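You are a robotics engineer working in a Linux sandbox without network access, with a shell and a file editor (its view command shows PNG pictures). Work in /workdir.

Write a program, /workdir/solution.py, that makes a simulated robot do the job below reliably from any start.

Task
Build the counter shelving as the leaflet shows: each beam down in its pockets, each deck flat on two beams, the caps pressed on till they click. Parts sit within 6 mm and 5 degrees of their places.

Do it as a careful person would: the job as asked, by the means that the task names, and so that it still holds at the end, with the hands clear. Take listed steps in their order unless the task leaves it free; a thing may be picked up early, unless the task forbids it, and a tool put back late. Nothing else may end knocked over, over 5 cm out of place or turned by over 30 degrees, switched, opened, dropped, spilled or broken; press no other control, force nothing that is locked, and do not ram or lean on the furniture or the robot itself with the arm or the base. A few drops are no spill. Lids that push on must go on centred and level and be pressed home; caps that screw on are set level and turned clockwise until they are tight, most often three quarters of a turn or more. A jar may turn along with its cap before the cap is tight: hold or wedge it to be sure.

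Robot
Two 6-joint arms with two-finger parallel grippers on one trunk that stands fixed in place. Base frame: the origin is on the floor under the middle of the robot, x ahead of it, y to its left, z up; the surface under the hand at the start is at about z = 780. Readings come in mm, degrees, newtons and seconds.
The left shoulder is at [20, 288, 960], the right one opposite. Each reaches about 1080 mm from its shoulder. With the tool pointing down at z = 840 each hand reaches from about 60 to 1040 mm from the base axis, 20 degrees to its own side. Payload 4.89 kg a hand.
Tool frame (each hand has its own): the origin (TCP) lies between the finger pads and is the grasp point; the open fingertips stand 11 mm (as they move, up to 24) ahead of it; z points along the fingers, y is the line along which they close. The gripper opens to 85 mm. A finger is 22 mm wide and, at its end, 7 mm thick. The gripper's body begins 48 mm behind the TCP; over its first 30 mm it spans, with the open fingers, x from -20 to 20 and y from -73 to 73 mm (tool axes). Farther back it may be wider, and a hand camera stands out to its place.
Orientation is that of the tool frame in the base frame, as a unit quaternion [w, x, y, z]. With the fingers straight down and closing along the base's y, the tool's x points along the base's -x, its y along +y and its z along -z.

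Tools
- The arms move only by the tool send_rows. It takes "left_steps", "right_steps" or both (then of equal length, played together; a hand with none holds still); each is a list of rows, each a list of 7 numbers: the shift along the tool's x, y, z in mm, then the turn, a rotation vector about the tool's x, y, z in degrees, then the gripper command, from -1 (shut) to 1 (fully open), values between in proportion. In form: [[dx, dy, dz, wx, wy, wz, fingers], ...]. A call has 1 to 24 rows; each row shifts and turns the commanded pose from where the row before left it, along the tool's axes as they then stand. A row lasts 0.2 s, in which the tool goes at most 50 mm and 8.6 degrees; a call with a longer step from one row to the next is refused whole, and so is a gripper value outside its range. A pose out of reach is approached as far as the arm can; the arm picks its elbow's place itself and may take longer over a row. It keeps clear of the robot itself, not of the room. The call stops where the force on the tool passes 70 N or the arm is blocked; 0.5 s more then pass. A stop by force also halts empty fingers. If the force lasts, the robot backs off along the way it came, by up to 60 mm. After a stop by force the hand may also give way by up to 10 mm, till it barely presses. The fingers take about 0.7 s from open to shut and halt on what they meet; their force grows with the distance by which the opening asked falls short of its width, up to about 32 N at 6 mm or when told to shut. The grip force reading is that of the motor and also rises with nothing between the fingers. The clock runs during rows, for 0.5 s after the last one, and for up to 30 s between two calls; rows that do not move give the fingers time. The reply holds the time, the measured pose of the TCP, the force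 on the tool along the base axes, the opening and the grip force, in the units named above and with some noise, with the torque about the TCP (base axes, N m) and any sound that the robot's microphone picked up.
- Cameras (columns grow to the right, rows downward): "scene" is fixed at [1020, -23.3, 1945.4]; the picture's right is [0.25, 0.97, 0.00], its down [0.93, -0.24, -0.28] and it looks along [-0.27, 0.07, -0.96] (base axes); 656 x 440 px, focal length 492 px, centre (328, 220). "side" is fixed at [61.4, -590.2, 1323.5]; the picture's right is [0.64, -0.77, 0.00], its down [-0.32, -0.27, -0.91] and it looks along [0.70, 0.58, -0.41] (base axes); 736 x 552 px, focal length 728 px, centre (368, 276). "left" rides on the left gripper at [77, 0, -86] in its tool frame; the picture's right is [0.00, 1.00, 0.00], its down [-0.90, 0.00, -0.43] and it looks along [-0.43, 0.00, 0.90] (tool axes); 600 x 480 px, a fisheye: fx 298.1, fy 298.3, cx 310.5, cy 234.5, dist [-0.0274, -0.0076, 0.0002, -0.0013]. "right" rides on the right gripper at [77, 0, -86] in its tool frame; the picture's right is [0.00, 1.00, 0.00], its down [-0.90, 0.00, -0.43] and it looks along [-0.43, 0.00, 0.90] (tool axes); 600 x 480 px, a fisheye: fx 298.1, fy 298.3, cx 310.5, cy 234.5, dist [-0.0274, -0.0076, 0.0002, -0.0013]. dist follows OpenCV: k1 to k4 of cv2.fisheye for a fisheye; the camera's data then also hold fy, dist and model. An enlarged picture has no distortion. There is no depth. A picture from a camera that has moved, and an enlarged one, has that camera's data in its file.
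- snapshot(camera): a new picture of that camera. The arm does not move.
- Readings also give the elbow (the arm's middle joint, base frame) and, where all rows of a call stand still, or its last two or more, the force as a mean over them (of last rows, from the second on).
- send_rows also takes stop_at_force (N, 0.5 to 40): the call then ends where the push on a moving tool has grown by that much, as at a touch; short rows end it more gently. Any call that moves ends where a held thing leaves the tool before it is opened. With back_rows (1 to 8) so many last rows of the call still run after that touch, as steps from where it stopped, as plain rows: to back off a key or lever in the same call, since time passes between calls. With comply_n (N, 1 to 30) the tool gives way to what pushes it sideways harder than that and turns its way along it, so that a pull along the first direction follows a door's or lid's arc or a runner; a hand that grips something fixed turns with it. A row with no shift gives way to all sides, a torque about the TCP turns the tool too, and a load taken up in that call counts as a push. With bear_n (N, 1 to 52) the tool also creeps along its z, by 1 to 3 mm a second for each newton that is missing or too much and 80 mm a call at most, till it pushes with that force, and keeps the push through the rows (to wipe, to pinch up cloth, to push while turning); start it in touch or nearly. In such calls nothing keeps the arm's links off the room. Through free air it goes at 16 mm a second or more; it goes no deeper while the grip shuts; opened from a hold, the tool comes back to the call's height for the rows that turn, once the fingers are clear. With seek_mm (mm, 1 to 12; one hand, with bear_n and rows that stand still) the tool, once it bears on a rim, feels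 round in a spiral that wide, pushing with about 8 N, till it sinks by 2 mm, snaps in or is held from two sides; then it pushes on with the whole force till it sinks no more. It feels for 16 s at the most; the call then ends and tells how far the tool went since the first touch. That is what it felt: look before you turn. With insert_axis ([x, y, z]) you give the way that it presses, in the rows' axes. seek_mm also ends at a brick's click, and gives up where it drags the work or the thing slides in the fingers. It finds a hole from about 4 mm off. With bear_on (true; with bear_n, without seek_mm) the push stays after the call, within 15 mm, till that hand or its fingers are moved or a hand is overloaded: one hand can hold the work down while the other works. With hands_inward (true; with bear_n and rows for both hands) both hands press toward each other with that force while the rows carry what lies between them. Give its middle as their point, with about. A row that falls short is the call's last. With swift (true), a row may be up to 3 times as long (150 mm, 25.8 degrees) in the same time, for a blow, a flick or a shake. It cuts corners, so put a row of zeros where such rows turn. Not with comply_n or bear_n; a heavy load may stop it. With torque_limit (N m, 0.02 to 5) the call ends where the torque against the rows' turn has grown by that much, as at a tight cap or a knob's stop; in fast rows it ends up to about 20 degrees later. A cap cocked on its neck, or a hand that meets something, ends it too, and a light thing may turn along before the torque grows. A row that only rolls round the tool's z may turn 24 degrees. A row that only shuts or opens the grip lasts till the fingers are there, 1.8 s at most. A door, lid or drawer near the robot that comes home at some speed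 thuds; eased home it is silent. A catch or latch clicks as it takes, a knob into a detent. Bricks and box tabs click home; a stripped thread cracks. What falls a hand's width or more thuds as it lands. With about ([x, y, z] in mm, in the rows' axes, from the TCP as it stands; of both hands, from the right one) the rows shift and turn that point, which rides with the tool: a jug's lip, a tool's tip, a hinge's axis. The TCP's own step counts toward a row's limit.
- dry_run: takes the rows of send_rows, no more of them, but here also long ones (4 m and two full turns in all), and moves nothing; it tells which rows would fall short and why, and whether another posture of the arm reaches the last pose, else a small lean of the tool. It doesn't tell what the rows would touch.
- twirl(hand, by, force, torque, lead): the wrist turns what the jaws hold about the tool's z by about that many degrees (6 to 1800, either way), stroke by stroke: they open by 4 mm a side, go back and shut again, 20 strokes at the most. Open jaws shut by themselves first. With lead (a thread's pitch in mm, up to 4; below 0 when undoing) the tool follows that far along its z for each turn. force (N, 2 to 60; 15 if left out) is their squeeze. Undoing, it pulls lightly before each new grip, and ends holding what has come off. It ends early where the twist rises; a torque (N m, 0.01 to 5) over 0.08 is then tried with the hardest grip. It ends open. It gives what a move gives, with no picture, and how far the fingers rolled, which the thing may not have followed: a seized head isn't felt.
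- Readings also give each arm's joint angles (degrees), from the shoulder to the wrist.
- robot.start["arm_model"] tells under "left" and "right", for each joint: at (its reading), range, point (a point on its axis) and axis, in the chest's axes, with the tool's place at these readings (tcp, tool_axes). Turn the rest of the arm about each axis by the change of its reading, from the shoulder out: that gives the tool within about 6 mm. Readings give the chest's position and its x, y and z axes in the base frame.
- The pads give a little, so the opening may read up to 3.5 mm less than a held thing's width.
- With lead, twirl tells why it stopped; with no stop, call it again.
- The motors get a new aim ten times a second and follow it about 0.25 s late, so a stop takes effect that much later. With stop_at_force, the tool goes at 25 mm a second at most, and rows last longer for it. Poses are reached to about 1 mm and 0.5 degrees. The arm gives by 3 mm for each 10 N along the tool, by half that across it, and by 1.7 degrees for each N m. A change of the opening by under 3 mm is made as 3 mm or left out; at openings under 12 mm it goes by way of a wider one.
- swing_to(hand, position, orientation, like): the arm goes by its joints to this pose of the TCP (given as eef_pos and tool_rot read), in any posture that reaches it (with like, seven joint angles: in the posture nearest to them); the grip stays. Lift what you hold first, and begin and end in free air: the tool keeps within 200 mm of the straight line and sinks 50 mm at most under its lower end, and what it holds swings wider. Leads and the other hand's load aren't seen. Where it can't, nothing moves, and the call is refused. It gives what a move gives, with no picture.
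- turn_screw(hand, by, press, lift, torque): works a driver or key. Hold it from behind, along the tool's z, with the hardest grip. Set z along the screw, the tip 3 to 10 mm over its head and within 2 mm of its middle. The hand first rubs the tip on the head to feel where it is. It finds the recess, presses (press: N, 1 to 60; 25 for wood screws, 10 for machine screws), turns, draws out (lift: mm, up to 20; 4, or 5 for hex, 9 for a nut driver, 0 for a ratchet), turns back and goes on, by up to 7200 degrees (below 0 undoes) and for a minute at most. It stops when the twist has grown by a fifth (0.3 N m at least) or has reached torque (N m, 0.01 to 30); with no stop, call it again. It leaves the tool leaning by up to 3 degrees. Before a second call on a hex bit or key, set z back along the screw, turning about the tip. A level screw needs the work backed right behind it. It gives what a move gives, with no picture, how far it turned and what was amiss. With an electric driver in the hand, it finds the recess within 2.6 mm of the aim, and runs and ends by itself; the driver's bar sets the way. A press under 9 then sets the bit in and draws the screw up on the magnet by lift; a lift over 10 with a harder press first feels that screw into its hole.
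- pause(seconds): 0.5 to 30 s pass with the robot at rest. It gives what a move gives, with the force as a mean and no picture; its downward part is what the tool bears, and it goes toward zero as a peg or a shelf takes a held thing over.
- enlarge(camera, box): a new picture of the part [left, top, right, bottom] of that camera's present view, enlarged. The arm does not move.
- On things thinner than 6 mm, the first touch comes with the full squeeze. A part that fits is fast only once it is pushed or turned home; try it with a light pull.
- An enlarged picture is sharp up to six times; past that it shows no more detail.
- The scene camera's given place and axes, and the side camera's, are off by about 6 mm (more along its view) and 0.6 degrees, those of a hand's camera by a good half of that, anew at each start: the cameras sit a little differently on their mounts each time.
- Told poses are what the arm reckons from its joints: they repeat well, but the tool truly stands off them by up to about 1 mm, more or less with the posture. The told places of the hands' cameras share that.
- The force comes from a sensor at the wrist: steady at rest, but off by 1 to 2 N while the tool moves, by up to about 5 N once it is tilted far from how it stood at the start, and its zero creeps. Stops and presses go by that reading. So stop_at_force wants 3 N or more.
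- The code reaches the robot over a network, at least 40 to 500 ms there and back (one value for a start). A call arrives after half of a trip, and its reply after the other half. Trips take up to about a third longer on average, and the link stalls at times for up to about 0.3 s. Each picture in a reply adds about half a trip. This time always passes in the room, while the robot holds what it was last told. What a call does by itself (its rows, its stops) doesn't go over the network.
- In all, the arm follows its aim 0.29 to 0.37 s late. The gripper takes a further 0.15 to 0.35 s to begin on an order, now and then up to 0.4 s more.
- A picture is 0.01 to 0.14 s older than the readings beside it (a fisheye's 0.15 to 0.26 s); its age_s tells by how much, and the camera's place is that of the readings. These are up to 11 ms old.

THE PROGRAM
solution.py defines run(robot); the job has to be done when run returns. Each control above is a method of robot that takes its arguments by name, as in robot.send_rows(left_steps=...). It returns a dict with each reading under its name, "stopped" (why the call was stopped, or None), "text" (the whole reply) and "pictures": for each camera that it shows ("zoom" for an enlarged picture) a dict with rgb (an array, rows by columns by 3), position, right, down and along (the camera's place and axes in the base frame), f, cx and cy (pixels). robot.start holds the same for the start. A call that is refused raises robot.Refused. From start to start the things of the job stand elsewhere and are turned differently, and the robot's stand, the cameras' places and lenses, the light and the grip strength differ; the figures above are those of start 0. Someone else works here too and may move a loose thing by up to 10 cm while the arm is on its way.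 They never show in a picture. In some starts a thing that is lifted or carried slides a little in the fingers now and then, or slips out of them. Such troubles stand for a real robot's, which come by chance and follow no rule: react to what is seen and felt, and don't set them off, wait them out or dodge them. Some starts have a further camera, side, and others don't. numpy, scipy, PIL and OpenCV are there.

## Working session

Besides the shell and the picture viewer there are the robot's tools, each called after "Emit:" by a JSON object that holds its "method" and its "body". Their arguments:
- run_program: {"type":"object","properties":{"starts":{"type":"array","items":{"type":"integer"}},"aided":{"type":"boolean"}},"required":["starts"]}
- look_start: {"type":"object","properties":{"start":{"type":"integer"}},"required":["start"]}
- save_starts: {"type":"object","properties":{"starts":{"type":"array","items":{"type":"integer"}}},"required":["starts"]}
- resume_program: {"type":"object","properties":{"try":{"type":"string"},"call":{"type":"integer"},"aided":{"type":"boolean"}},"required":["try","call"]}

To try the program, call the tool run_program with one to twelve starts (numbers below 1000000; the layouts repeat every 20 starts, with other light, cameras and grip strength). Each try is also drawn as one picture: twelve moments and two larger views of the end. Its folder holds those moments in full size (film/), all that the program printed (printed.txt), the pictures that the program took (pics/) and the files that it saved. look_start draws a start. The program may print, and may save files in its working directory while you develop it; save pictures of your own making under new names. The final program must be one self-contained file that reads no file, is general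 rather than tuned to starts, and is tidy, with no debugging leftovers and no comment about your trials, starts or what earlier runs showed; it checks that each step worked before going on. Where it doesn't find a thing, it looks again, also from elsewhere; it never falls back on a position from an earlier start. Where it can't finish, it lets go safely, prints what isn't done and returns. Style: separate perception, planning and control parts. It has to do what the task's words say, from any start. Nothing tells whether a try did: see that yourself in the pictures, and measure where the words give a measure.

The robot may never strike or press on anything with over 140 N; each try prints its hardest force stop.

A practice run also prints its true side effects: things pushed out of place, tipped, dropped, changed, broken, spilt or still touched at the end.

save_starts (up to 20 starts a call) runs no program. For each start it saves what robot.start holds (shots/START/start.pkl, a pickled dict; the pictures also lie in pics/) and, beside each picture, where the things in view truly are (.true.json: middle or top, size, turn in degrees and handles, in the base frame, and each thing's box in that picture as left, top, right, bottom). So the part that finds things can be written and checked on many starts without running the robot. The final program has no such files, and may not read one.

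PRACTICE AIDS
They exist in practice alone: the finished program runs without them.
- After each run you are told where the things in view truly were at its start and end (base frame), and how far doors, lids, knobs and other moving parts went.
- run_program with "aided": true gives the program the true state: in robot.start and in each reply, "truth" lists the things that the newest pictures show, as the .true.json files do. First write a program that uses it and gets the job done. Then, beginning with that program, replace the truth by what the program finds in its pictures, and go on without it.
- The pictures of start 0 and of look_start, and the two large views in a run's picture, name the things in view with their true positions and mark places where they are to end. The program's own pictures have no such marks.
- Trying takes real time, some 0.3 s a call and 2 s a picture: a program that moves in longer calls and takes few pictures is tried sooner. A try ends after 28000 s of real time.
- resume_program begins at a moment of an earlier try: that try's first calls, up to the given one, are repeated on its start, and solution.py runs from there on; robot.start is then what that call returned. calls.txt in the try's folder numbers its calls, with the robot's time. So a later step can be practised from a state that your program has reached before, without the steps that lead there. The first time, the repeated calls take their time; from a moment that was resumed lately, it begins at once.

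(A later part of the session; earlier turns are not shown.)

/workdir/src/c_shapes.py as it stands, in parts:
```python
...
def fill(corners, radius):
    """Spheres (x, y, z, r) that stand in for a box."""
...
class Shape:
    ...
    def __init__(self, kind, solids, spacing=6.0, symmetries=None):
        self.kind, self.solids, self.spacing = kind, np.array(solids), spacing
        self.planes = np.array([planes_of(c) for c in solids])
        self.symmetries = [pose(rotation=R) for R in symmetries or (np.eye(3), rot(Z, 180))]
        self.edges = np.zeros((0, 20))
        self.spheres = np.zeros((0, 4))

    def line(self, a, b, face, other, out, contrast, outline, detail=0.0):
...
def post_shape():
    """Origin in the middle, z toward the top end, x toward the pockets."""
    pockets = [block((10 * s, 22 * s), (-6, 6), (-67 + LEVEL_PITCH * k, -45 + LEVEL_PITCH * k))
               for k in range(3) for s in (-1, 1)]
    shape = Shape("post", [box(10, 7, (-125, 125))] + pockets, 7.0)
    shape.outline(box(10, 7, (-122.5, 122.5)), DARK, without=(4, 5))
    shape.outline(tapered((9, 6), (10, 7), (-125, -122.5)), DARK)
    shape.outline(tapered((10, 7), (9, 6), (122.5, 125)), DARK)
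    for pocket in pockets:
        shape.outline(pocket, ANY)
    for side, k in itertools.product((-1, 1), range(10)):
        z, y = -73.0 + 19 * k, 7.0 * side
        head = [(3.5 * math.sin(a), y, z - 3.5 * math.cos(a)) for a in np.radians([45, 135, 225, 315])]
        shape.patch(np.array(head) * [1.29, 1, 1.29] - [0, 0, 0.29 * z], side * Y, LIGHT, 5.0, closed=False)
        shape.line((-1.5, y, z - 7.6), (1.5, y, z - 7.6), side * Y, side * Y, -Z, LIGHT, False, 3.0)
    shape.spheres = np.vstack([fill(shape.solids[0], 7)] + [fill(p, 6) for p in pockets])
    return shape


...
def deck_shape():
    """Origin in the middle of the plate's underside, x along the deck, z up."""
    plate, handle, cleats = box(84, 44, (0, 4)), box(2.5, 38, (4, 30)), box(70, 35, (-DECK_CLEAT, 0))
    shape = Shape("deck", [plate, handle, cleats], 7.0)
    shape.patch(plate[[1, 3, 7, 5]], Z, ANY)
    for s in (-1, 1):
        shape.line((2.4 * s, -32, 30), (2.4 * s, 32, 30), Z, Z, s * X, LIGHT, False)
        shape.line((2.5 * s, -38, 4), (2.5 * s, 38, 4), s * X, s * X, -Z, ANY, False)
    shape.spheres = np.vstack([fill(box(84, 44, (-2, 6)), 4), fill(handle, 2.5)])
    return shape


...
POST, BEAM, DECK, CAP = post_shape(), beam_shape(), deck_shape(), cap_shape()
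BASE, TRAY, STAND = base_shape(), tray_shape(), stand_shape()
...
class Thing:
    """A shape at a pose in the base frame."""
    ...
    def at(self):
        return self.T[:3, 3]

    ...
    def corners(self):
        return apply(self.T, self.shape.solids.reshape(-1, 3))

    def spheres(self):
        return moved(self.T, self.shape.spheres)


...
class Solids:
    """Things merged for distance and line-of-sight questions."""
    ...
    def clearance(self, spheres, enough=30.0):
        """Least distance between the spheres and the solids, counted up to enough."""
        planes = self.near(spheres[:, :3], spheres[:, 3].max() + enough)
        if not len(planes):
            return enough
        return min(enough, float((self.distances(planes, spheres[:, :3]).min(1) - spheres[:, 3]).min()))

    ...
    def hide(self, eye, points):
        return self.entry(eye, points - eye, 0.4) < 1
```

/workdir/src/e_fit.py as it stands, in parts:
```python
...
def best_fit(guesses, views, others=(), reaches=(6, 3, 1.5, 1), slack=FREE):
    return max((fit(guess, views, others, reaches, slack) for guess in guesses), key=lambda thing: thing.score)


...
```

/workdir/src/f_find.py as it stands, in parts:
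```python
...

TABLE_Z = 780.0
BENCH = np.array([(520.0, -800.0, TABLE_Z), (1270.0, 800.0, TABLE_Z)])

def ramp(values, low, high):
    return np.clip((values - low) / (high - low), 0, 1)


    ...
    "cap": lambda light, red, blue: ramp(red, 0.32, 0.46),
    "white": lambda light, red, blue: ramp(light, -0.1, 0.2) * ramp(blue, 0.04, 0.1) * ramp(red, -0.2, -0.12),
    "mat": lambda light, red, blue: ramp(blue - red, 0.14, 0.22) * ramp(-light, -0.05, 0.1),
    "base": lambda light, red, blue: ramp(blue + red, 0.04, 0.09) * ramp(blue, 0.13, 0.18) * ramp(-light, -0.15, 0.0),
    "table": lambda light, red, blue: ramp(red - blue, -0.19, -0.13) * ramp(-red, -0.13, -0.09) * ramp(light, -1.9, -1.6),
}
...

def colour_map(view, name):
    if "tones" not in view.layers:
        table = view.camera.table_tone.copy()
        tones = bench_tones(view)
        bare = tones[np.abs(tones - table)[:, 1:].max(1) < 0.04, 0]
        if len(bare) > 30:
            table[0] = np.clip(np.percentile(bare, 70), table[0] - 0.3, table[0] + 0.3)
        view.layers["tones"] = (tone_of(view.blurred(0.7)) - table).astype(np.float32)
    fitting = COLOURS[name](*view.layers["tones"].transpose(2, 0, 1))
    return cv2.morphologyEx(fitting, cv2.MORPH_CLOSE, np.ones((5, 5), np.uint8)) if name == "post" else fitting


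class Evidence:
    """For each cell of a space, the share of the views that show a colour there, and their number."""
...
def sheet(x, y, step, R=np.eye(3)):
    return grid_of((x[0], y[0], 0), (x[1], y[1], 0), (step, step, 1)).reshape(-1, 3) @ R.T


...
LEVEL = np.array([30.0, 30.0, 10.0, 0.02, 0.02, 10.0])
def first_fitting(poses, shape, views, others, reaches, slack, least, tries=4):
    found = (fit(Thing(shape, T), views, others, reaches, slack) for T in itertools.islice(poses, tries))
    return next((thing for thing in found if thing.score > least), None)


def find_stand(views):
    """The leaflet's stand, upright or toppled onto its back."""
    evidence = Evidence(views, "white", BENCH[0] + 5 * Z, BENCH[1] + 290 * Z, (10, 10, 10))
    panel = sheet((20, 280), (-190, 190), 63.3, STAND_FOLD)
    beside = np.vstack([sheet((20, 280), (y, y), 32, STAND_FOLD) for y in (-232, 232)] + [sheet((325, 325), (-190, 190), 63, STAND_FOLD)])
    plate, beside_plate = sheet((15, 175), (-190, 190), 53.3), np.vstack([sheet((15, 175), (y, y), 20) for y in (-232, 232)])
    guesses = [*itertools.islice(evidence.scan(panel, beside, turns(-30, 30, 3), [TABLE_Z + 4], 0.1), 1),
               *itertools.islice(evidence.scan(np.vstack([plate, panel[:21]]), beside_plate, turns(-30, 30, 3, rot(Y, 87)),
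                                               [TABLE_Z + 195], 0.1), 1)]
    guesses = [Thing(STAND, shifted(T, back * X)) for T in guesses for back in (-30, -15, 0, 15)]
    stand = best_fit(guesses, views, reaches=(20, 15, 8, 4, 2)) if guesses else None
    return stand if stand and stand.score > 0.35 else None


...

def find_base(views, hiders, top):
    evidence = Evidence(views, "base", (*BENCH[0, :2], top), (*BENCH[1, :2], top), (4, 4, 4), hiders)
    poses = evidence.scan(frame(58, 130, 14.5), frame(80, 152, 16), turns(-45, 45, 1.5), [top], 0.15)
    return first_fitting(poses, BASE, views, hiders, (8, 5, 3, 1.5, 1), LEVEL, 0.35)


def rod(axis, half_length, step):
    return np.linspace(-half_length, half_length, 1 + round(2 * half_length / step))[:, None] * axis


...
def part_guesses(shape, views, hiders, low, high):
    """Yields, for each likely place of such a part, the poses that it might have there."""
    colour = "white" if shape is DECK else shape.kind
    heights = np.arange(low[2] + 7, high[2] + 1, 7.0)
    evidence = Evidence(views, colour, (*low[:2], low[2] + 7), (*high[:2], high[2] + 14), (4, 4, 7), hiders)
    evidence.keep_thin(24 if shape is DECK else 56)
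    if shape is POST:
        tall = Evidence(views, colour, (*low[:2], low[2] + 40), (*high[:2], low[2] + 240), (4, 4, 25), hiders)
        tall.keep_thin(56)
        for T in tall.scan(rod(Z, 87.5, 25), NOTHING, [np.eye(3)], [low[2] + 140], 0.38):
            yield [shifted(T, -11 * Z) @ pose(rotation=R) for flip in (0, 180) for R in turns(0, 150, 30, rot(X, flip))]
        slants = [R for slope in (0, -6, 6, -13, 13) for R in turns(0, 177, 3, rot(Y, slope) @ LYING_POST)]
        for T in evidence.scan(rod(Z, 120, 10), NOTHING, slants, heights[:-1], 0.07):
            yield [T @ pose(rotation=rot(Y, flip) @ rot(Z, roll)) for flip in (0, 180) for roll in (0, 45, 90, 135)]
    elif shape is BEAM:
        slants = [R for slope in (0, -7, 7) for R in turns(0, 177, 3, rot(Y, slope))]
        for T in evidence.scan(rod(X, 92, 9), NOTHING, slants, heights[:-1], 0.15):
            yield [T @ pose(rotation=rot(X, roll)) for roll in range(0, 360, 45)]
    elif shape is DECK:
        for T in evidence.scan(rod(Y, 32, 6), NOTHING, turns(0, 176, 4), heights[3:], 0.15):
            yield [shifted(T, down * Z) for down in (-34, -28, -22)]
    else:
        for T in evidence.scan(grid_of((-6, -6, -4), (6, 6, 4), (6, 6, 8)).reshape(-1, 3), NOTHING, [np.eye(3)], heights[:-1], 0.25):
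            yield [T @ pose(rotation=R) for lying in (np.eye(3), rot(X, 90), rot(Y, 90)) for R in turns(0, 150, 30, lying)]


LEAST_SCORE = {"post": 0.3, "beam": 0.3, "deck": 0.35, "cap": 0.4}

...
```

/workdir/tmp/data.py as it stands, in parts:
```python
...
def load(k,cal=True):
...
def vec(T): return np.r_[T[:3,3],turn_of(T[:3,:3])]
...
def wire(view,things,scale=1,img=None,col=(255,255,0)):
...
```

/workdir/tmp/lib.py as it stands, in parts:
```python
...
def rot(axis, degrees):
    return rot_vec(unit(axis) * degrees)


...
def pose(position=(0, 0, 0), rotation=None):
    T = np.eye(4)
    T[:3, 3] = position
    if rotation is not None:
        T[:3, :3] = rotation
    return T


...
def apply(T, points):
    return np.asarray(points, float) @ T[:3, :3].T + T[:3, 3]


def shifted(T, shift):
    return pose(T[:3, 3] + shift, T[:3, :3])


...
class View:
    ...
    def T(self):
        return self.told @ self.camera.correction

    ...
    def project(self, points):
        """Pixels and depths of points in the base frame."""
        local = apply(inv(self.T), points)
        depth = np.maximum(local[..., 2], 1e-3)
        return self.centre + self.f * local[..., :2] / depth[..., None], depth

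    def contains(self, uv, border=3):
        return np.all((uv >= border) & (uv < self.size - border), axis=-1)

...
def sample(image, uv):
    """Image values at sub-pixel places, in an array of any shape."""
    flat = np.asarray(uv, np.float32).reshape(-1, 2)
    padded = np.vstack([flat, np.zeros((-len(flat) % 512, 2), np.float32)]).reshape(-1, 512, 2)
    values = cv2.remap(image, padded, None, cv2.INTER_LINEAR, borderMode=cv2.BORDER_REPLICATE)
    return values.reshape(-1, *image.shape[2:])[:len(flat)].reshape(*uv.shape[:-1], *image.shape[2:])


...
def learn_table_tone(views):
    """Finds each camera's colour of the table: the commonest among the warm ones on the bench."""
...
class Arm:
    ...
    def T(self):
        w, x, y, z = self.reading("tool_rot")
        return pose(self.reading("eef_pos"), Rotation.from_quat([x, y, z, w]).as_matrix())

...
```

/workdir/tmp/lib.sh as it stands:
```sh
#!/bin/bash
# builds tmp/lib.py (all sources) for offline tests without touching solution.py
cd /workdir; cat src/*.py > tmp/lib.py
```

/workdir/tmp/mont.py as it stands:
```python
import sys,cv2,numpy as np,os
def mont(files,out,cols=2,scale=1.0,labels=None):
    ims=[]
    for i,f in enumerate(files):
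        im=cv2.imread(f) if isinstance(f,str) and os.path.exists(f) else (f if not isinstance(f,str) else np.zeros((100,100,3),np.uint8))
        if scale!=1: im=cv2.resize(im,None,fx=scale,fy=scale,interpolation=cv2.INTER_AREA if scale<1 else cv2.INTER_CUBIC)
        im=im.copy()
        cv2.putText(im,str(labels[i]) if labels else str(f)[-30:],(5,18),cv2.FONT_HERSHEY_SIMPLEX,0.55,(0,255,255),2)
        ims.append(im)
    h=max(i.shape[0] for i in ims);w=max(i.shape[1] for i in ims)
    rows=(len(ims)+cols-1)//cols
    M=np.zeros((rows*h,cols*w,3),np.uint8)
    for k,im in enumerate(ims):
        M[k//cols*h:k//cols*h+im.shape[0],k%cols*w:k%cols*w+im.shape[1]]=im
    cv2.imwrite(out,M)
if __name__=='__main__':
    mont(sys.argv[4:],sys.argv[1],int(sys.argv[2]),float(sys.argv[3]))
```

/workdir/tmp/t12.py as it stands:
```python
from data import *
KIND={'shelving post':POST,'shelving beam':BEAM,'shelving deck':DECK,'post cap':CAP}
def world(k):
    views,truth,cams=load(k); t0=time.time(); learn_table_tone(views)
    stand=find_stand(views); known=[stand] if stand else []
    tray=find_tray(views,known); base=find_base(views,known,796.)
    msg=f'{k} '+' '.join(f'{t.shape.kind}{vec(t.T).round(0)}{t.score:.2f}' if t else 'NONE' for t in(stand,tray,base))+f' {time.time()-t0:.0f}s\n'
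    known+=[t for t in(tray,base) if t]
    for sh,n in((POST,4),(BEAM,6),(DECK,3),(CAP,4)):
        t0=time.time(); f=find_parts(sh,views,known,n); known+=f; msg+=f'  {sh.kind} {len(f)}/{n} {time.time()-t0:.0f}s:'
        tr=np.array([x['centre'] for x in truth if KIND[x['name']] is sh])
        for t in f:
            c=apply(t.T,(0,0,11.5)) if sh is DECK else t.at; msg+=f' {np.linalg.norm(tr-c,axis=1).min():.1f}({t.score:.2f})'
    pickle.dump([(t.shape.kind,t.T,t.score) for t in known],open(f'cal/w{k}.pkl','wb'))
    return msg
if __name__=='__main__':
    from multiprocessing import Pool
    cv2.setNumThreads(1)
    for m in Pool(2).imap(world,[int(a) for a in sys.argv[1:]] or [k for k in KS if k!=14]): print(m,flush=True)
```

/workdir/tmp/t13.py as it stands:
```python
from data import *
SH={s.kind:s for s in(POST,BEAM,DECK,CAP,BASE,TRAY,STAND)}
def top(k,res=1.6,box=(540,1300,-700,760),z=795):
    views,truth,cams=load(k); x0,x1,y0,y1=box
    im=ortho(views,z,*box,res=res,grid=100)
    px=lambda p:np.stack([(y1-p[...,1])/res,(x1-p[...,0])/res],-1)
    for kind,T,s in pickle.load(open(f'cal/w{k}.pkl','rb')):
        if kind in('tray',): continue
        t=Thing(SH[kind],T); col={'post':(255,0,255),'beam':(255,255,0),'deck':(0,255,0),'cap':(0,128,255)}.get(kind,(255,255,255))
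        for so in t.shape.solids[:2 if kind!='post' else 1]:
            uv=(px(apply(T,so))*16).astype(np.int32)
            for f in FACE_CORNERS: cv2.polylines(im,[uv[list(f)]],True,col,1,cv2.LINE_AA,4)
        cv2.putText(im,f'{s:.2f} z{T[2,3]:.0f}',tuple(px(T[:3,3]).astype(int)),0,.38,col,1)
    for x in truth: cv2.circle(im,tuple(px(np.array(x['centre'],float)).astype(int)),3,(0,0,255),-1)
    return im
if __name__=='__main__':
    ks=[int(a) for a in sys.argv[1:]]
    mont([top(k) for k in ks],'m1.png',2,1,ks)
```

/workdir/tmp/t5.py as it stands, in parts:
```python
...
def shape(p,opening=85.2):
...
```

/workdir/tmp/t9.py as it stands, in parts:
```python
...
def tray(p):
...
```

```bash
cd /workdir; python3 - <<'EOF'
p='src/f_find.py'; s=open(p).read()
i=s.index('def find_base'); j=s.index('def rod(')
s=s[:i]+'''def find_base(views, others, near):
    """The base plate with its sockets, looked for outward from a pose."""
    shifts = sorted(sheet((-100, 100), (-100, 100), 12.5), key=np.linalg.norm)
    poses = (near @ pose(shift, rot(Z, angle)) for shift in shifts for angle in (0, -6, 6))
    return first_fitting(poses, BASE, views, others, (8, 5, 3, 1.5, 1), LEVEL, 0.42, None)


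'''+s[j:]
i=s.index('LEAST_SCORE')
s=s[:i]+'''def colour_share(thing, views, others):
    """How much of a thing's visible body has its colour."""
    body = thing.shape.spheres[thing.shape.coloured, :3]
    points, shares = apply(thing.T, body[::1 + len(body) // 40]), []
    for view in views:
        uv = view.project(points)[0]
        shown = view.contains(uv)
        if shown.any():
            shown[shown] = ~Solids([*others, *view.blockers]).hide(view.eye, points[shown])
            shares.extend(sample(colour_map(view, thing.shape.kind), uv[shown]) if shown.any() else ())
    return float(np.sum(shares) / (len(shares) + 2))


def merit(part, views, others):
    """Rates a fitted part by its edges and colour; zero where it can't lie."""
    if part.support < 20 or part.at[0] > FARTHEST or part.corners()[:, 2].min() < TABLE_Z - 9:
        return 0.0
    if Solids(others).clearance(part.spheres()) < -min(6.0, 1.6 * part.shape.spheres[0, 3] + 1):
        return 0.0
    return part.score * min(1.0, colour_share(part, views, others) + 0.25)


LEAST_MERIT = 0.36


def find_parts(shape, views, known, wanted, low=BENCH[0], high=BENCH[1] + 63 * Z):
    """Up to wanted parts of a shape that aren't among the known things, best first."""
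    hiders = [thing for thing in known if thing.shape is STAND]
    places = itertools.islice(part_guesses(shape, views, hiders, low, np.minimum(high, (FARTHEST + 100, 1e4, 1e4))), 3 * wanted + 8)
    fits = [best_fit([Thing(shape, T) for T in guesses], views, known, (7, 4, 2, 1)) for guesses in places]
    found = []
    while fits and len(found) < wanted:
        merits = [merit(part, views, known + found) for part in fits]
        if max(merits) < LEAST_MERIT:
            break
        found.append(fits[int(np.argmax(merits))])
        found[-1].merit = max(merits)
        fits = [part for part, m in zip(fits, merits) if m > 0 and part is not found[-1]]
    return found
'''
s=s.replace('''TABLE_Z = 780.0
''','''TABLE_Z, FARTHEST = 780.0, 1150.0
''')
s=s.replace('''    "white": lambda''','''    "deck": lambda''').replace('''    "base": lambda light, red, blue: ramp(blue + red, 0.04, 0.09) * ramp(blue, 0.13, 0.18) * ramp(-light, -0.15, 0.0),
''','')
s=s.replace('Evidence(views, "white",','Evidence(views, "deck",').replace('''    colour = "white" if shape is DECK else shape.kind
''','''    colour = shape.kind
''')
s=s.replace('''def colour_map(view, name):
    if "tones" not in view.layers:''','''def colour_map(view, name):
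    if name in view.layers:
        return view.layers[name]
    if "tones" not in view.layers:''')
s=s.replace('''    return cv2.morphologyEx(fitting, cv2.MORPH_CLOSE, np.ones((5, 5), np.uint8)) if name == "post" else fitting''','''    view.layers[name] = cv2.morphologyEx(fitting, cv2.MORPH_CLOSE, np.ones((5, 5), np.uint8)) if name == "post" else fitting
    return view.layers[name]''')
open(p,'w').write(s)
p='src/c_shapes.py'; s=open(p).read()
s=s.replace('''        self.spheres = np.zeros((0, 4))
''','''        self.spheres, self.coloured = np.zeros((0, 4)), slice(None)
''')
s=s.replace('''    shape.spheres = np.vstack([fill(shape.solids[0], 7)] + [fill(p, 6) for p in pockets])
''','''    shape.spheres = np.vstack([fill(shape.solids[0], 7)] + [fill(p, 6) for p in pockets])
    shape.coloured = np.abs(shape.spheres[:, 0]) < 10
''')
s=s.replace('''fill(handle, 2.5)])
''','''fill(handle, 2.5)])
    shape.coloured = shape.spheres[:, 2] > 26
''')
open(p,'w').write(s)
p='tmp/t12.py'; s=open(p).read()
s=s.replace("find_base(views,known,796.)","find_base(views,known,shifted(tray.T,8*Z))").replace("({t.score:.2f})'","({t.merit:.2f})'")
s=s.replace("f'{t.shape.kind}{vec(t.T).round(0)}{t.score:.2f}' if t","f'{t.shape.kind}{t.score:.2f}' if t").replace("s\\n'","s'")
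open(p,'w').write(s)
EOF
cd tmp; export OMP_NUM_THREADS=1; time python3 t12.py
```

```text
0 stand0.82 tray0.42 base0.62 2s  post 3/4 9s: 0.9(0.77) 1.4(0.76) 0.7(0.75)  beam 6/6 6s: 0.8(0.83) 2.9(0.60) 1.0(0.55) 1.4(0.53) 13.7(0.43) 0.9(0.42)  deck 3/3 3s: 1.0(0.85) 1.2(0.83) 0.6(0.74)  cap 4/4 4s: 0.7(0.81) 65.3(0.77) 1.0(0.76) 0.9(0.75)
1 stand0.75 tray0.45 base0.59 2s  post 4/4 10s: 0.5(0.75) 1.2(0.74) 7.5(0.55) 9.3(0.49)  beam 6/6 5s: 2.7(0.71) 0.8(0.65) 1.9(0.65) 21.8(0.61) 3.1(0.60) 8.7(0.56)  deck 3/3 3s: 0.9(0.75) 0.9(0.71) 1.8(0.61)  cap 4/4 3s: 1.2(0.79) 1.2(0.77) 1.7(0.76) 323.7(0.70)
2 stand0.76 tray0.41 base0.61 2s  post 4/4 10s: 1.8(0.77) 1.8(0.70) 429.0(0.45) 12.9(0.40)  beam 6/6 6s: 0.9(0.77) 2.8(0.72) 2.4(0.72) 1.8(0.66) 3.8(0.65) 4.1(0.64)  deck 3/3 4s: 0.9(0.79) 1.1(0.77) 0.9(0.73)  cap 4/4 3s: 48.6(0.75) 1.8(0.75) 1.6(0.73) 1.5(0.72)
3 stand0.75 tray0.45 base0.67 2s  post 4/4 11s: 1.3(0.82) 1.3(0.79) 1.4(0.70) 1.6(0.65)  beam 6/6 6s: 1.3(0.75) 1.7(0.73) 3.1(0.73) 3.3(0.69) 4.1(0.66) 3.8(0.66)  deck 3/3 3s: 1.6(0.76) 1.9(0.75) 2.9(0.60)  cap 4/4 4s: 1.9(0.81) 1.1(0.80) 1.5(0.78) 52.6(0.76)
4 stand0.80 tray0.36 base0.55 2s  post 4/4 10s: 0.7(0.76) 1.7(0.74) 1.2(0.73) 0.5(0.61)  beam 6/6 6s: 0.9(0.73) 3.4(0.66) 1.2(0.63) 1.6(0.62) 3.1(0.60) 2.9(0.59)  deck 2/3 4s: 1.4(0.83) 0.8(0.72)  cap 3/4 3s: 1.2(0.75) 1.1(0.73) 1.4(0.72)
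5 stand0.83 tray0.42 base0.60 2s  post 4/4 10s: 1.2(0.78) 1.6(0.75) 1.2(0.73) 3.8(0.58)  beam 6/6 6s: 1.1(0.77) 2.4(0.69) 2.6(0.67) 3.5(0.66) 3.7(0.66) 3.9(0.65)  deck 3/3 3s: 0.5(0.84) 0.9(0.74) 0.7(0.73)  cap 4/4 4s: 1.6(0.76) 1.2(0.75) 1.2(0.74) 49.7(0.71)
6 stand0.69 tray0.38 base0.52 2s  post 4/4 10s: 4.0(0.75) 5.1(0.74) 2.9(0.68) 375.1(0.39)  beam 6/6 6s: 3.1(0.69) 3.7(0.63) 15.5(0.62) 5.3(0.59) 17.5(0.59) 5.3(0.56)  deck 3/3 3s: 2.3(0.74) 2.4(0.64) 2.1(0.59)  cap 4/4 3s: 2.1(0.73) 3.0(0.70) 65.4(0.63) 2.0(0.63)
7 stand0.74 tray0.46 base0.62 2s  post 4/4 10s: 0.6(0.86) 1.1(0.77) 0.9(0.74) 560.6(0.41)  beam 6/6 6s: 0.4(0.75) 2.5(0.74) 0.9(0.72) 1.2(0.72) 5.6(0.67) 3.5(0.62)  deck 3/3 3s: 1.8(0.78) 1.5(0.78) 1.6(0.75)  cap 4/4 4s: 1.5(0.80) 64.2(0.76) 1.3(0.76) 1.8(0.75)
8 stand0.72 tray0.42 base0.52 1s  post 3/4 9s: 2.5(0.81) 3.2(0.71) 2.5(0.70)  beam 6/6 5s: 4.2(0.65) 7.7(0.63) 10.7(0.61) 5.8(0.61) 6.2(0.53) 5.8(0.51)  deck 3/3 3s: 2.6(0.74) 2.4(0.70) 2.6(0.64)  cap 4/4 4s: 2.4(0.70) 65.9(0.62) 2.4(0.59) 3.6(0.57)
9 stand0.81 tray0.40 base0.59 1s  post 2/4 9s: 0.9(0.73) 11.4(0.56)  beam 3/6 4s: 3.8(0.66) 1.1(0.58) 10.4(0.46)  deck 3/3 3s: 1.5(0.84) 1.6(0.81) 1.5(0.79)  cap 2/4 3s: 1.4(0.79) 0.5(0.72)
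10 stand0.79 tray0.38 base0.60 2s  post 2/4 9s: 1.3(0.72) 439.5(0.39)  beam 5/6 5s: 1.6(0.73) 2.7(0.68) 2.8(0.65) 2.1(0.61) 3.7(0.51)  deck 3/3 3s: 0.9(0.77) 0.9(0.73) 0.9(0.73)  cap 4/4 3s: 0.7(0.82) 0.5(0.74) 65.5(0.72) 0.3(0.70)
11 stand0.83 tray0.37 base0.54 2s  post 4/4 9s: 2.4(0.72) 2.8(0.68) 3.0(0.62) 526.2(0.36)  beam 6/6 6s: 5.0(0.61) 2.6(0.57) 2.8(0.53) 3.0(0.52) 3.2(0.42) 2.3(0.42)  deck 3/3 3s: 2.4(0.84) 2.3(0.81) 1.7(0.72)  cap 4/4 4s: 2.0(0.74) 2.0(0.74) 2.6(0.72) 61.9(0.67)
12 stand0.79 tray0.36 base0.54 2s  post 2/4 9s: 1.7(0.72) 2.2(0.48)  beam 5/6 5s: 1.0(0.70) 1.3(0.58) 3.6(0.56) 2.4(0.54) 2.0(0.41)  deck 3/3 3s: 1.7(0.81) 1.9(0.76) 1.8(0.65)  cap 2/4 2s: 1.9(0.69) 2.6(0.62)
13 stand0.78 tray0.37 base0.54 2s  post 4/4 9s: 2.7(0.73) 2.6(0.69) 8.6(0.53) 440.7(0.47)  beam 6/6 4s: 3.1(0.69) 2.5(0.66) 2.6(0.66) 2.6(0.65) 2.6(0.63) 3.6(0.53)  deck 3/3 3s: 1.0(0.80) 1.5(0.79) 0.9(0.74)  cap 4/4 3s: 2.0(0.71) 33.7(0.71) 2.3(0.70) 2.2(0.67)
15 stand0.74 tray0.45 base0.66 1s  post 4/4 8s: 1.5(0.74) 1.7(0.71) 8.5(0.45) 6.9(0.43)  beam 0/6 3s:  deck 3/3 3s: 0.7(0.80) 0.8(0.73) 1.5(0.72)  cap 4/4 3s: 0.8(0.79) 0.5(0.77) 0.8(0.73) 75.3(0.70)
16 stand0.85 tray0.48 base0.62 1s  post 4/4 7s: 0.7(0.85) 0.8(0.80) 0.9(0.71) 3.2(0.71)  beam 6/6 3s: 1.3(0.76) 1.7(0.71) 1.3(0.69) 1.4(0.69) 1.0(0.68) 5.9(0.62)  deck 3/3 3s: 0.9(0.83) 1.0(0.78) 1.0(0.73)  cap 4/4 3s: 1.0(0.83) 1.0(0.80) 1.0(0.78) 111.1(0.72)
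17 stand0.85 tray0.45 base0.60 1s  post 4/4 10s: 2.1(0.70) 1.5(0.69) 2.2(0.69) 2.2(0.65)  beam 6/6 6s: 2.7(0.74) 1.8(0.71) 2.2(0.71) 1.4(0.67) 1.8(0.65) 1.7(0.59)  deck 3/3 3s: 1.4(0.81) 1.7(0.78) 1.3(0.74)  cap 4/4 4s: 1.7(0.79) 1.5(0.76) 1.6(0.75) 66.3(0.72)
18 stand0.82 tray0.41 base0.56 1s  post 4/4 9s: 0.6(0.83) 0.6(0.72) 0.8(0.60) 11.4(0.38)  beam 6/6 5s: 1.7(0.74) 0.8(0.69) 0.8(0.68) 1.6(0.68) 1.0(0.61) 27.8(0.52)  deck 3/3 3s: 0.8(0.79) 0.9(0.78) 1.1(0.68)  cap 4/4 4s: 65.6(0.77) 1.8(0.75) 1.4(0.74) 1.1(0.72)
19 stand0.67 tray0.42 base0.58 2s  post 3/4 10s: 0.6(0.80) 1.3(0.69) 12.6(0.41)  beam 5/6 5s: 1.4(0.71) 1.1(0.69) 2.5(0.67) 1.4(0.67) 0.7(0.43)  deck 3/3 3s: 1.4(0.74) 0.9(0.71) 1.8(0.53)  cap 4/4 3s: 0.6(0.74) 1.0(0.73) 1.3(0.73) 1.1(0.65)
real	3m45.259s
user	7m3.383s
sys	0m4.083s
```

```bash
cd /workdir/tmp; cat > t15.py <<'EOF'
from data import *
from t13 import SH
ims=[];lab=[]
for k in map(int,sys.argv[1:]):
    views,truth,cams=load(k); learn_table_tone(views)
    W=[Thing(SH[a],T,s) for a,T,s in pickle.load(open(f'cal/w{k}.pkl','rb'))]
    print(k,[(x['centre'],x['yaw'],x['tilt']) for x in truth if 'ving post' in x['name']],cams['right'].table_tone)
    for i in (2,):
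        v=views[i]; im=wire(v,[t for t in W if t.shape is POST]); ims.append(np.clip((im/255)**.7*290,0,255).astype(np.uint8)); lab.append(k)
        ims.append((np.dstack([colour_map(v,n) for n in('beam','post','cap')])*255).astype(np.uint8)); lab.append('')
mont(ims,'m1.png',4,.8,lab)
EOF
python3 t15.py 9 10 12 15
```

```text
9 [([712.0, -173.0, 829.0], -115.0, 96), ([816.0, -257.0, 826.0], 75.0, 76), ([981.0, -4.0, 789.0], 31.0, 91), ([773.0, -262.0, 821.0], -153.0, 93)] [ 4.61 -0.02 -0.11]
10 [([797.0, -368.0, 822.0], 25.0, 94), ([986.0, -267.0, 789.0], -116.0, 89), ([970.0, -479.0, 792.0], -159.0, 88), ([927.0, -105.0, 805.0], -53.0, 88)] [ 4.75  0.01 -0.14]
12 [([715.0, -258.0, 813.0], 78.0, 90), ([805.0, -376.0, 823.0], 46.0, 93), ([968.0, -363.0, 793.0], -146.0, 88), ([936.0, -131.0, 805.0], -46.0, 88)] [ 4.68  0.08 -0.18]
15 [([852.0, -249.0, 808.0], 150.0, 93), ([812.0, -406.0, 824.0], 49.0, 93), ([714.0, -409.0, 817.0], 66.0, 90), ([1003.0, -198.0, 787.0], -3.0, 90)] [ 4.62  0.05 -0.13]
```

View /workdir/tmp/m1.png

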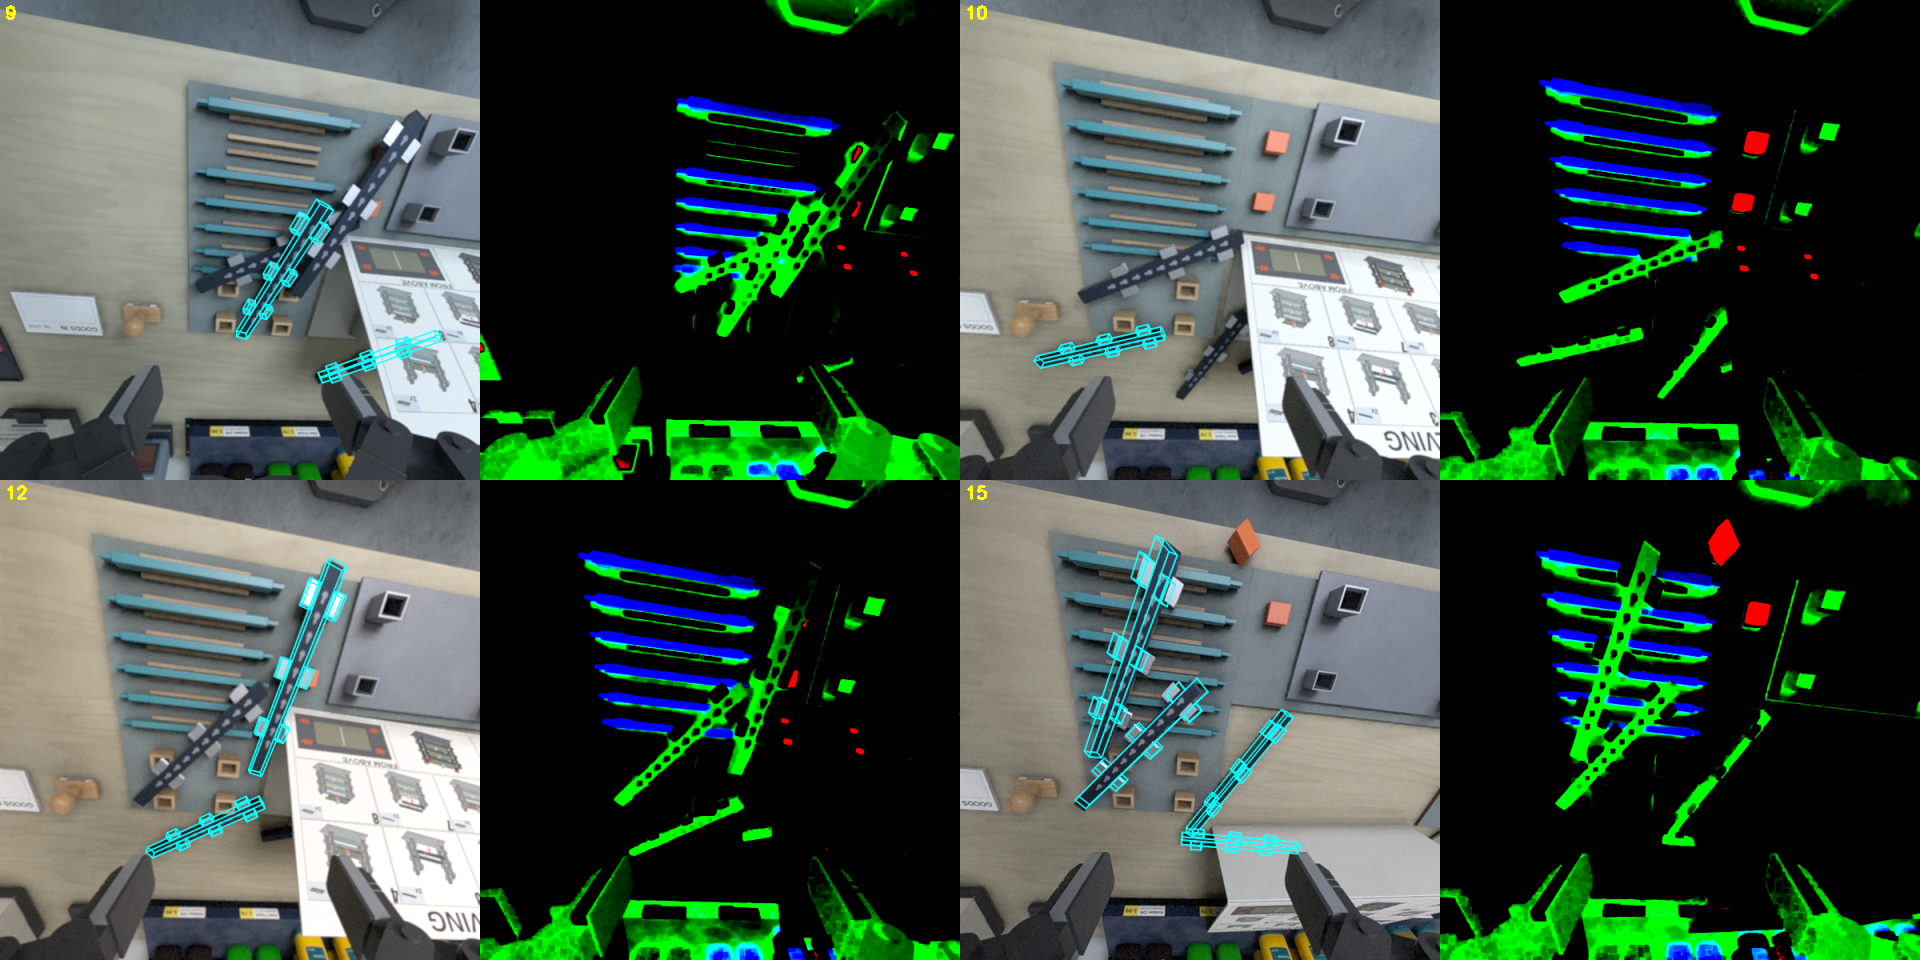

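```bash
cd /workdir/tmp; cat > t16.py <<'EOF'
from data import *
from t13 import SH
for k in map(int,sys.argv[1:]):
    views,truth,cams=load(k); learn_table_tone(views)
    W=[Thing(SH[a],T,s) for a,T,s in pickle.load(open(f'cal/w{k}.pkl','rb'))]
    known=[t for t in W if t.shape in(STAND,TRAY,BASE)]
    tr=[x for x in truth if 'ving post' in x['name']]
    print(k,[(x['centre'],x['yaw'],x['tilt']) for x in tr]); C=np.array([x['centre'] for x in tr])
    for g in itertools.islice(part_guesses(POST,views,known[:1],BENCH[0],np.minimum(BENCH[1]+63*Z,(1250,1e4,1e4))),20):
        d=np.linalg.norm(C-g[0][:3,3],axis=1)
        if d.min()>120: print('  far',g[0][:3,3]); continue
        t=best_fit([Thing(POST,T) for T in g],views,known,(7,4,2,1))
        print('  ',d.argmin(),g[0][:3,3]-C[d.argmin()],g[0][:3,2],'->',t.at-C[d.argmin()],t.T[:3,2],round(t.score,2),round(merit(t,views,known),2),round(Solids(known).clearance(t.spheres()),1))
EOF
python3 t16.py 10 12 9
```

```text
10 [([797.0, -368.0, 822.0], 25.0, 94), ([986.0, -267.0, 789.0], -116.0, 89), ([970.0, -479.0, 792.0], -159.0, 88), ([927.0, -105.0, 805.0], -53.0, 88)]
   1 [-10.  11.   5.] [-0.89  0.45  0.  ] -> [-11.93  10.04   0.8 ] [ 0.9  -0.43 -0.02] 0.57 0.0 -6.9
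   2 [-2. -1.  2.] [-0.36  0.93  0.  ] -> [ 0.63  0.07 -1.13] [-0.35  0.93  0.04] 0.72 0.72 -0.7
   0 [3. 8. 7.] [-0.4   0.91 -0.1 ] -> [-0.41  6.54  3.77] [ 0.42 -0.9   0.06] 0.39 0.35 2.6
  far [1184. -540.  836.]
  far [1200. -532.  822.]
   1 [-18.  -5.  19.] [-0.89  0.45  0.  ] -> [-9.17  1.22  9.21] [ 0.89 -0.45  0.  ] 0.46 0.0 -7.2
  far [1188.   72.  794.]
   0 [ 31. -60. -28.] [-0.41  0.91  0.  ] -> [ 32.   -59.61 -23.11] [-0.39  0.92 -0.03] 0.33 0.0 -16.7
  far [1208.  216.  836.]
  far [1172. -144.  808.]
  far [1188. -144.  794.]
  far [1224.   16.  836.]
   2 [-18.  -1.  37.] [-0.31  0.95  0.  ] -> [-15.27  -4.29  30.34] [-0.32  0.95 -0.01] 0.34 0.26 6.9
   3 [ 21. -23.  -4.] [-0.5   0.86 -0.1 ] -> [ 21.21 -24.99  -4.83] [ 0.56 -0.83  0.02] 0.5 0.35 -4.8
   0 [ 31. -16. -35.] [-0.41  0.91  0.  ] -> [ 29.69 -15.7  -37.83] [-0.42  0.91  0.08] 0.36 0.0 -11.0
  far [ 528. -712.  836.]
  far [1172.  224.  808.]
   0 [-37.   8. -28.] [ 0.05  0.99 -0.1 ] -> [-38.14  10.   -25.72] [-0.04 -1.    0.09] 0.34 0.0 -9.9
  far [1004. -760.  829.]
  far [1224.  244.  829.]
12 [([715.0, -258.0, 813.0], 78.0, 90), ([805.0, -376.0, 823.0], 46.0, 93), ([968.0, -363.0, 793.0], -146.0, 88), ([936.0, -131.0, 805.0], -46.0, 88)]
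   2 [-4.  3.  1.] [-0.54  0.84  0.  ] -> [ 1.68 -0.45  0.15] [-0.56  0.83  0.04] 0.72 0.72 -0.3
   1 [-1. 12.  6.] [-0.71  0.71  0.  ] -> [-3.27 10.1   7.49] [-0.7   0.71  0.01] 0.32 0.3 1.5
  far [1200. -540.  829.]
  far [1216.   28.  836.]
   0 [1. 6. 9.] [-0.98  0.21  0.  ] -> [1.15 0.77 1.67] [-0.98  0.21  0.01] 0.55 0.48 1.1
   1 [ -9.  28. -36.] [-0.71  0.71  0.  ] -> [ -6.    25.78 -37.2 ] [-0.69  0.72  0.04] 0.33 0.0 -11.0
  far [1248.  104.  801.]
  far [1192.   76.  794.]
   3 [  8.   7. -11.] [-0.26  0.97  0.  ] -> [ 2.06  0.38 -1.87] [-0.29  0.96  0.02] 0.6 0.0 -6.8
  far [1200.   28.  836.]
   0 [-59. -90.  -5.] [0. 1. 0.] -> [-58.09 -87.96  -8.  ] [-0.    1.    0.01] 0.32 0.25 -3.2
  far [1188. -632.  829.]
   1 [  3. -24. -22.] [-0.71  0.71  0.  ] -> [  2.2  -20.22 -21.39] [-0.71  0.7  -0.04] 0.3 0.0 -18.3
  far [ 992. -752.  836.]
  far [1188. -316.  794.]
   3 [-12. -29.  31.] [-0.21  0.98  0.  ] -> [-11.98 -26.3   27.82] [-0.25  0.97  0.03] 0.46 0.33 9.2
  far [1176.   60.  808.]
   0 [ -27. -110.   -5.] [0. 1. 0.] -> [ -27.32 -110.8   -11.39] [0.01 1.   0.02] 0.31 0.0 -9.9
   2 [16.  3. -6.] [-0.54  0.84  0.  ] -> [11.59 -0.92 -3.76] [ 0.54 -0.84 -0.01] 0.45 0.0 -7.7
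  far [ 624. -352.  808.]
9 [([712.0, -173.0, 829.0], -115.0, 96), ([816.0, -257.0, 826.0], 75.0, 76), ([981.0, -4.0, 789.0], 31.0, 91), ([773.0, -262.0, 821.0], -153.0, 93)]
  far [1244.  460.  909.]
   2 [-5.  8.  5.] [-0.5   0.87  0.  ] -> [-7.34  8.72 -0.29] [ 0.51 -0.86 -0.01] 0.56 0.56 -5.4
  far [1212.  140.  836.]
  far [1180.  312.  801.]
  far [1208. -480.  815.]
   1 [4. 5. 3.] [-0.93  0.3   0.22] -> [-0.73  0.26  0.48] [-0.92  0.29  0.25] 0.73 0.73 0.8
  far [1164.  300.  815.]
  far [1196.  308.  787.]
  far [1152.  152.  829.]
  far [1196.  136.  836.]
  far [1228.  156.  829.]
  far [1248.  284.  794.]
  far [1192.   52.  787.]
   3 [  3. -22.   8.] [-0.45  0.89  0.1 ] -> [  6.37 -21.71   6.11] [-0.45  0.88  0.12] 0.34 0.34 1.2
  far [1172. -192.  808.]
  far [1188. -232.  794.]
  far [ 528. -632.  801.]
   2 [-1. 52. 47.] [-0.4   0.89  0.22] -> [ 0.53 44.58 45.14] [-0.37  0.9   0.23] 0.27 0.18 30.0
  far [1172. -588.  815.]
  far [1228.  392.  836.]
```

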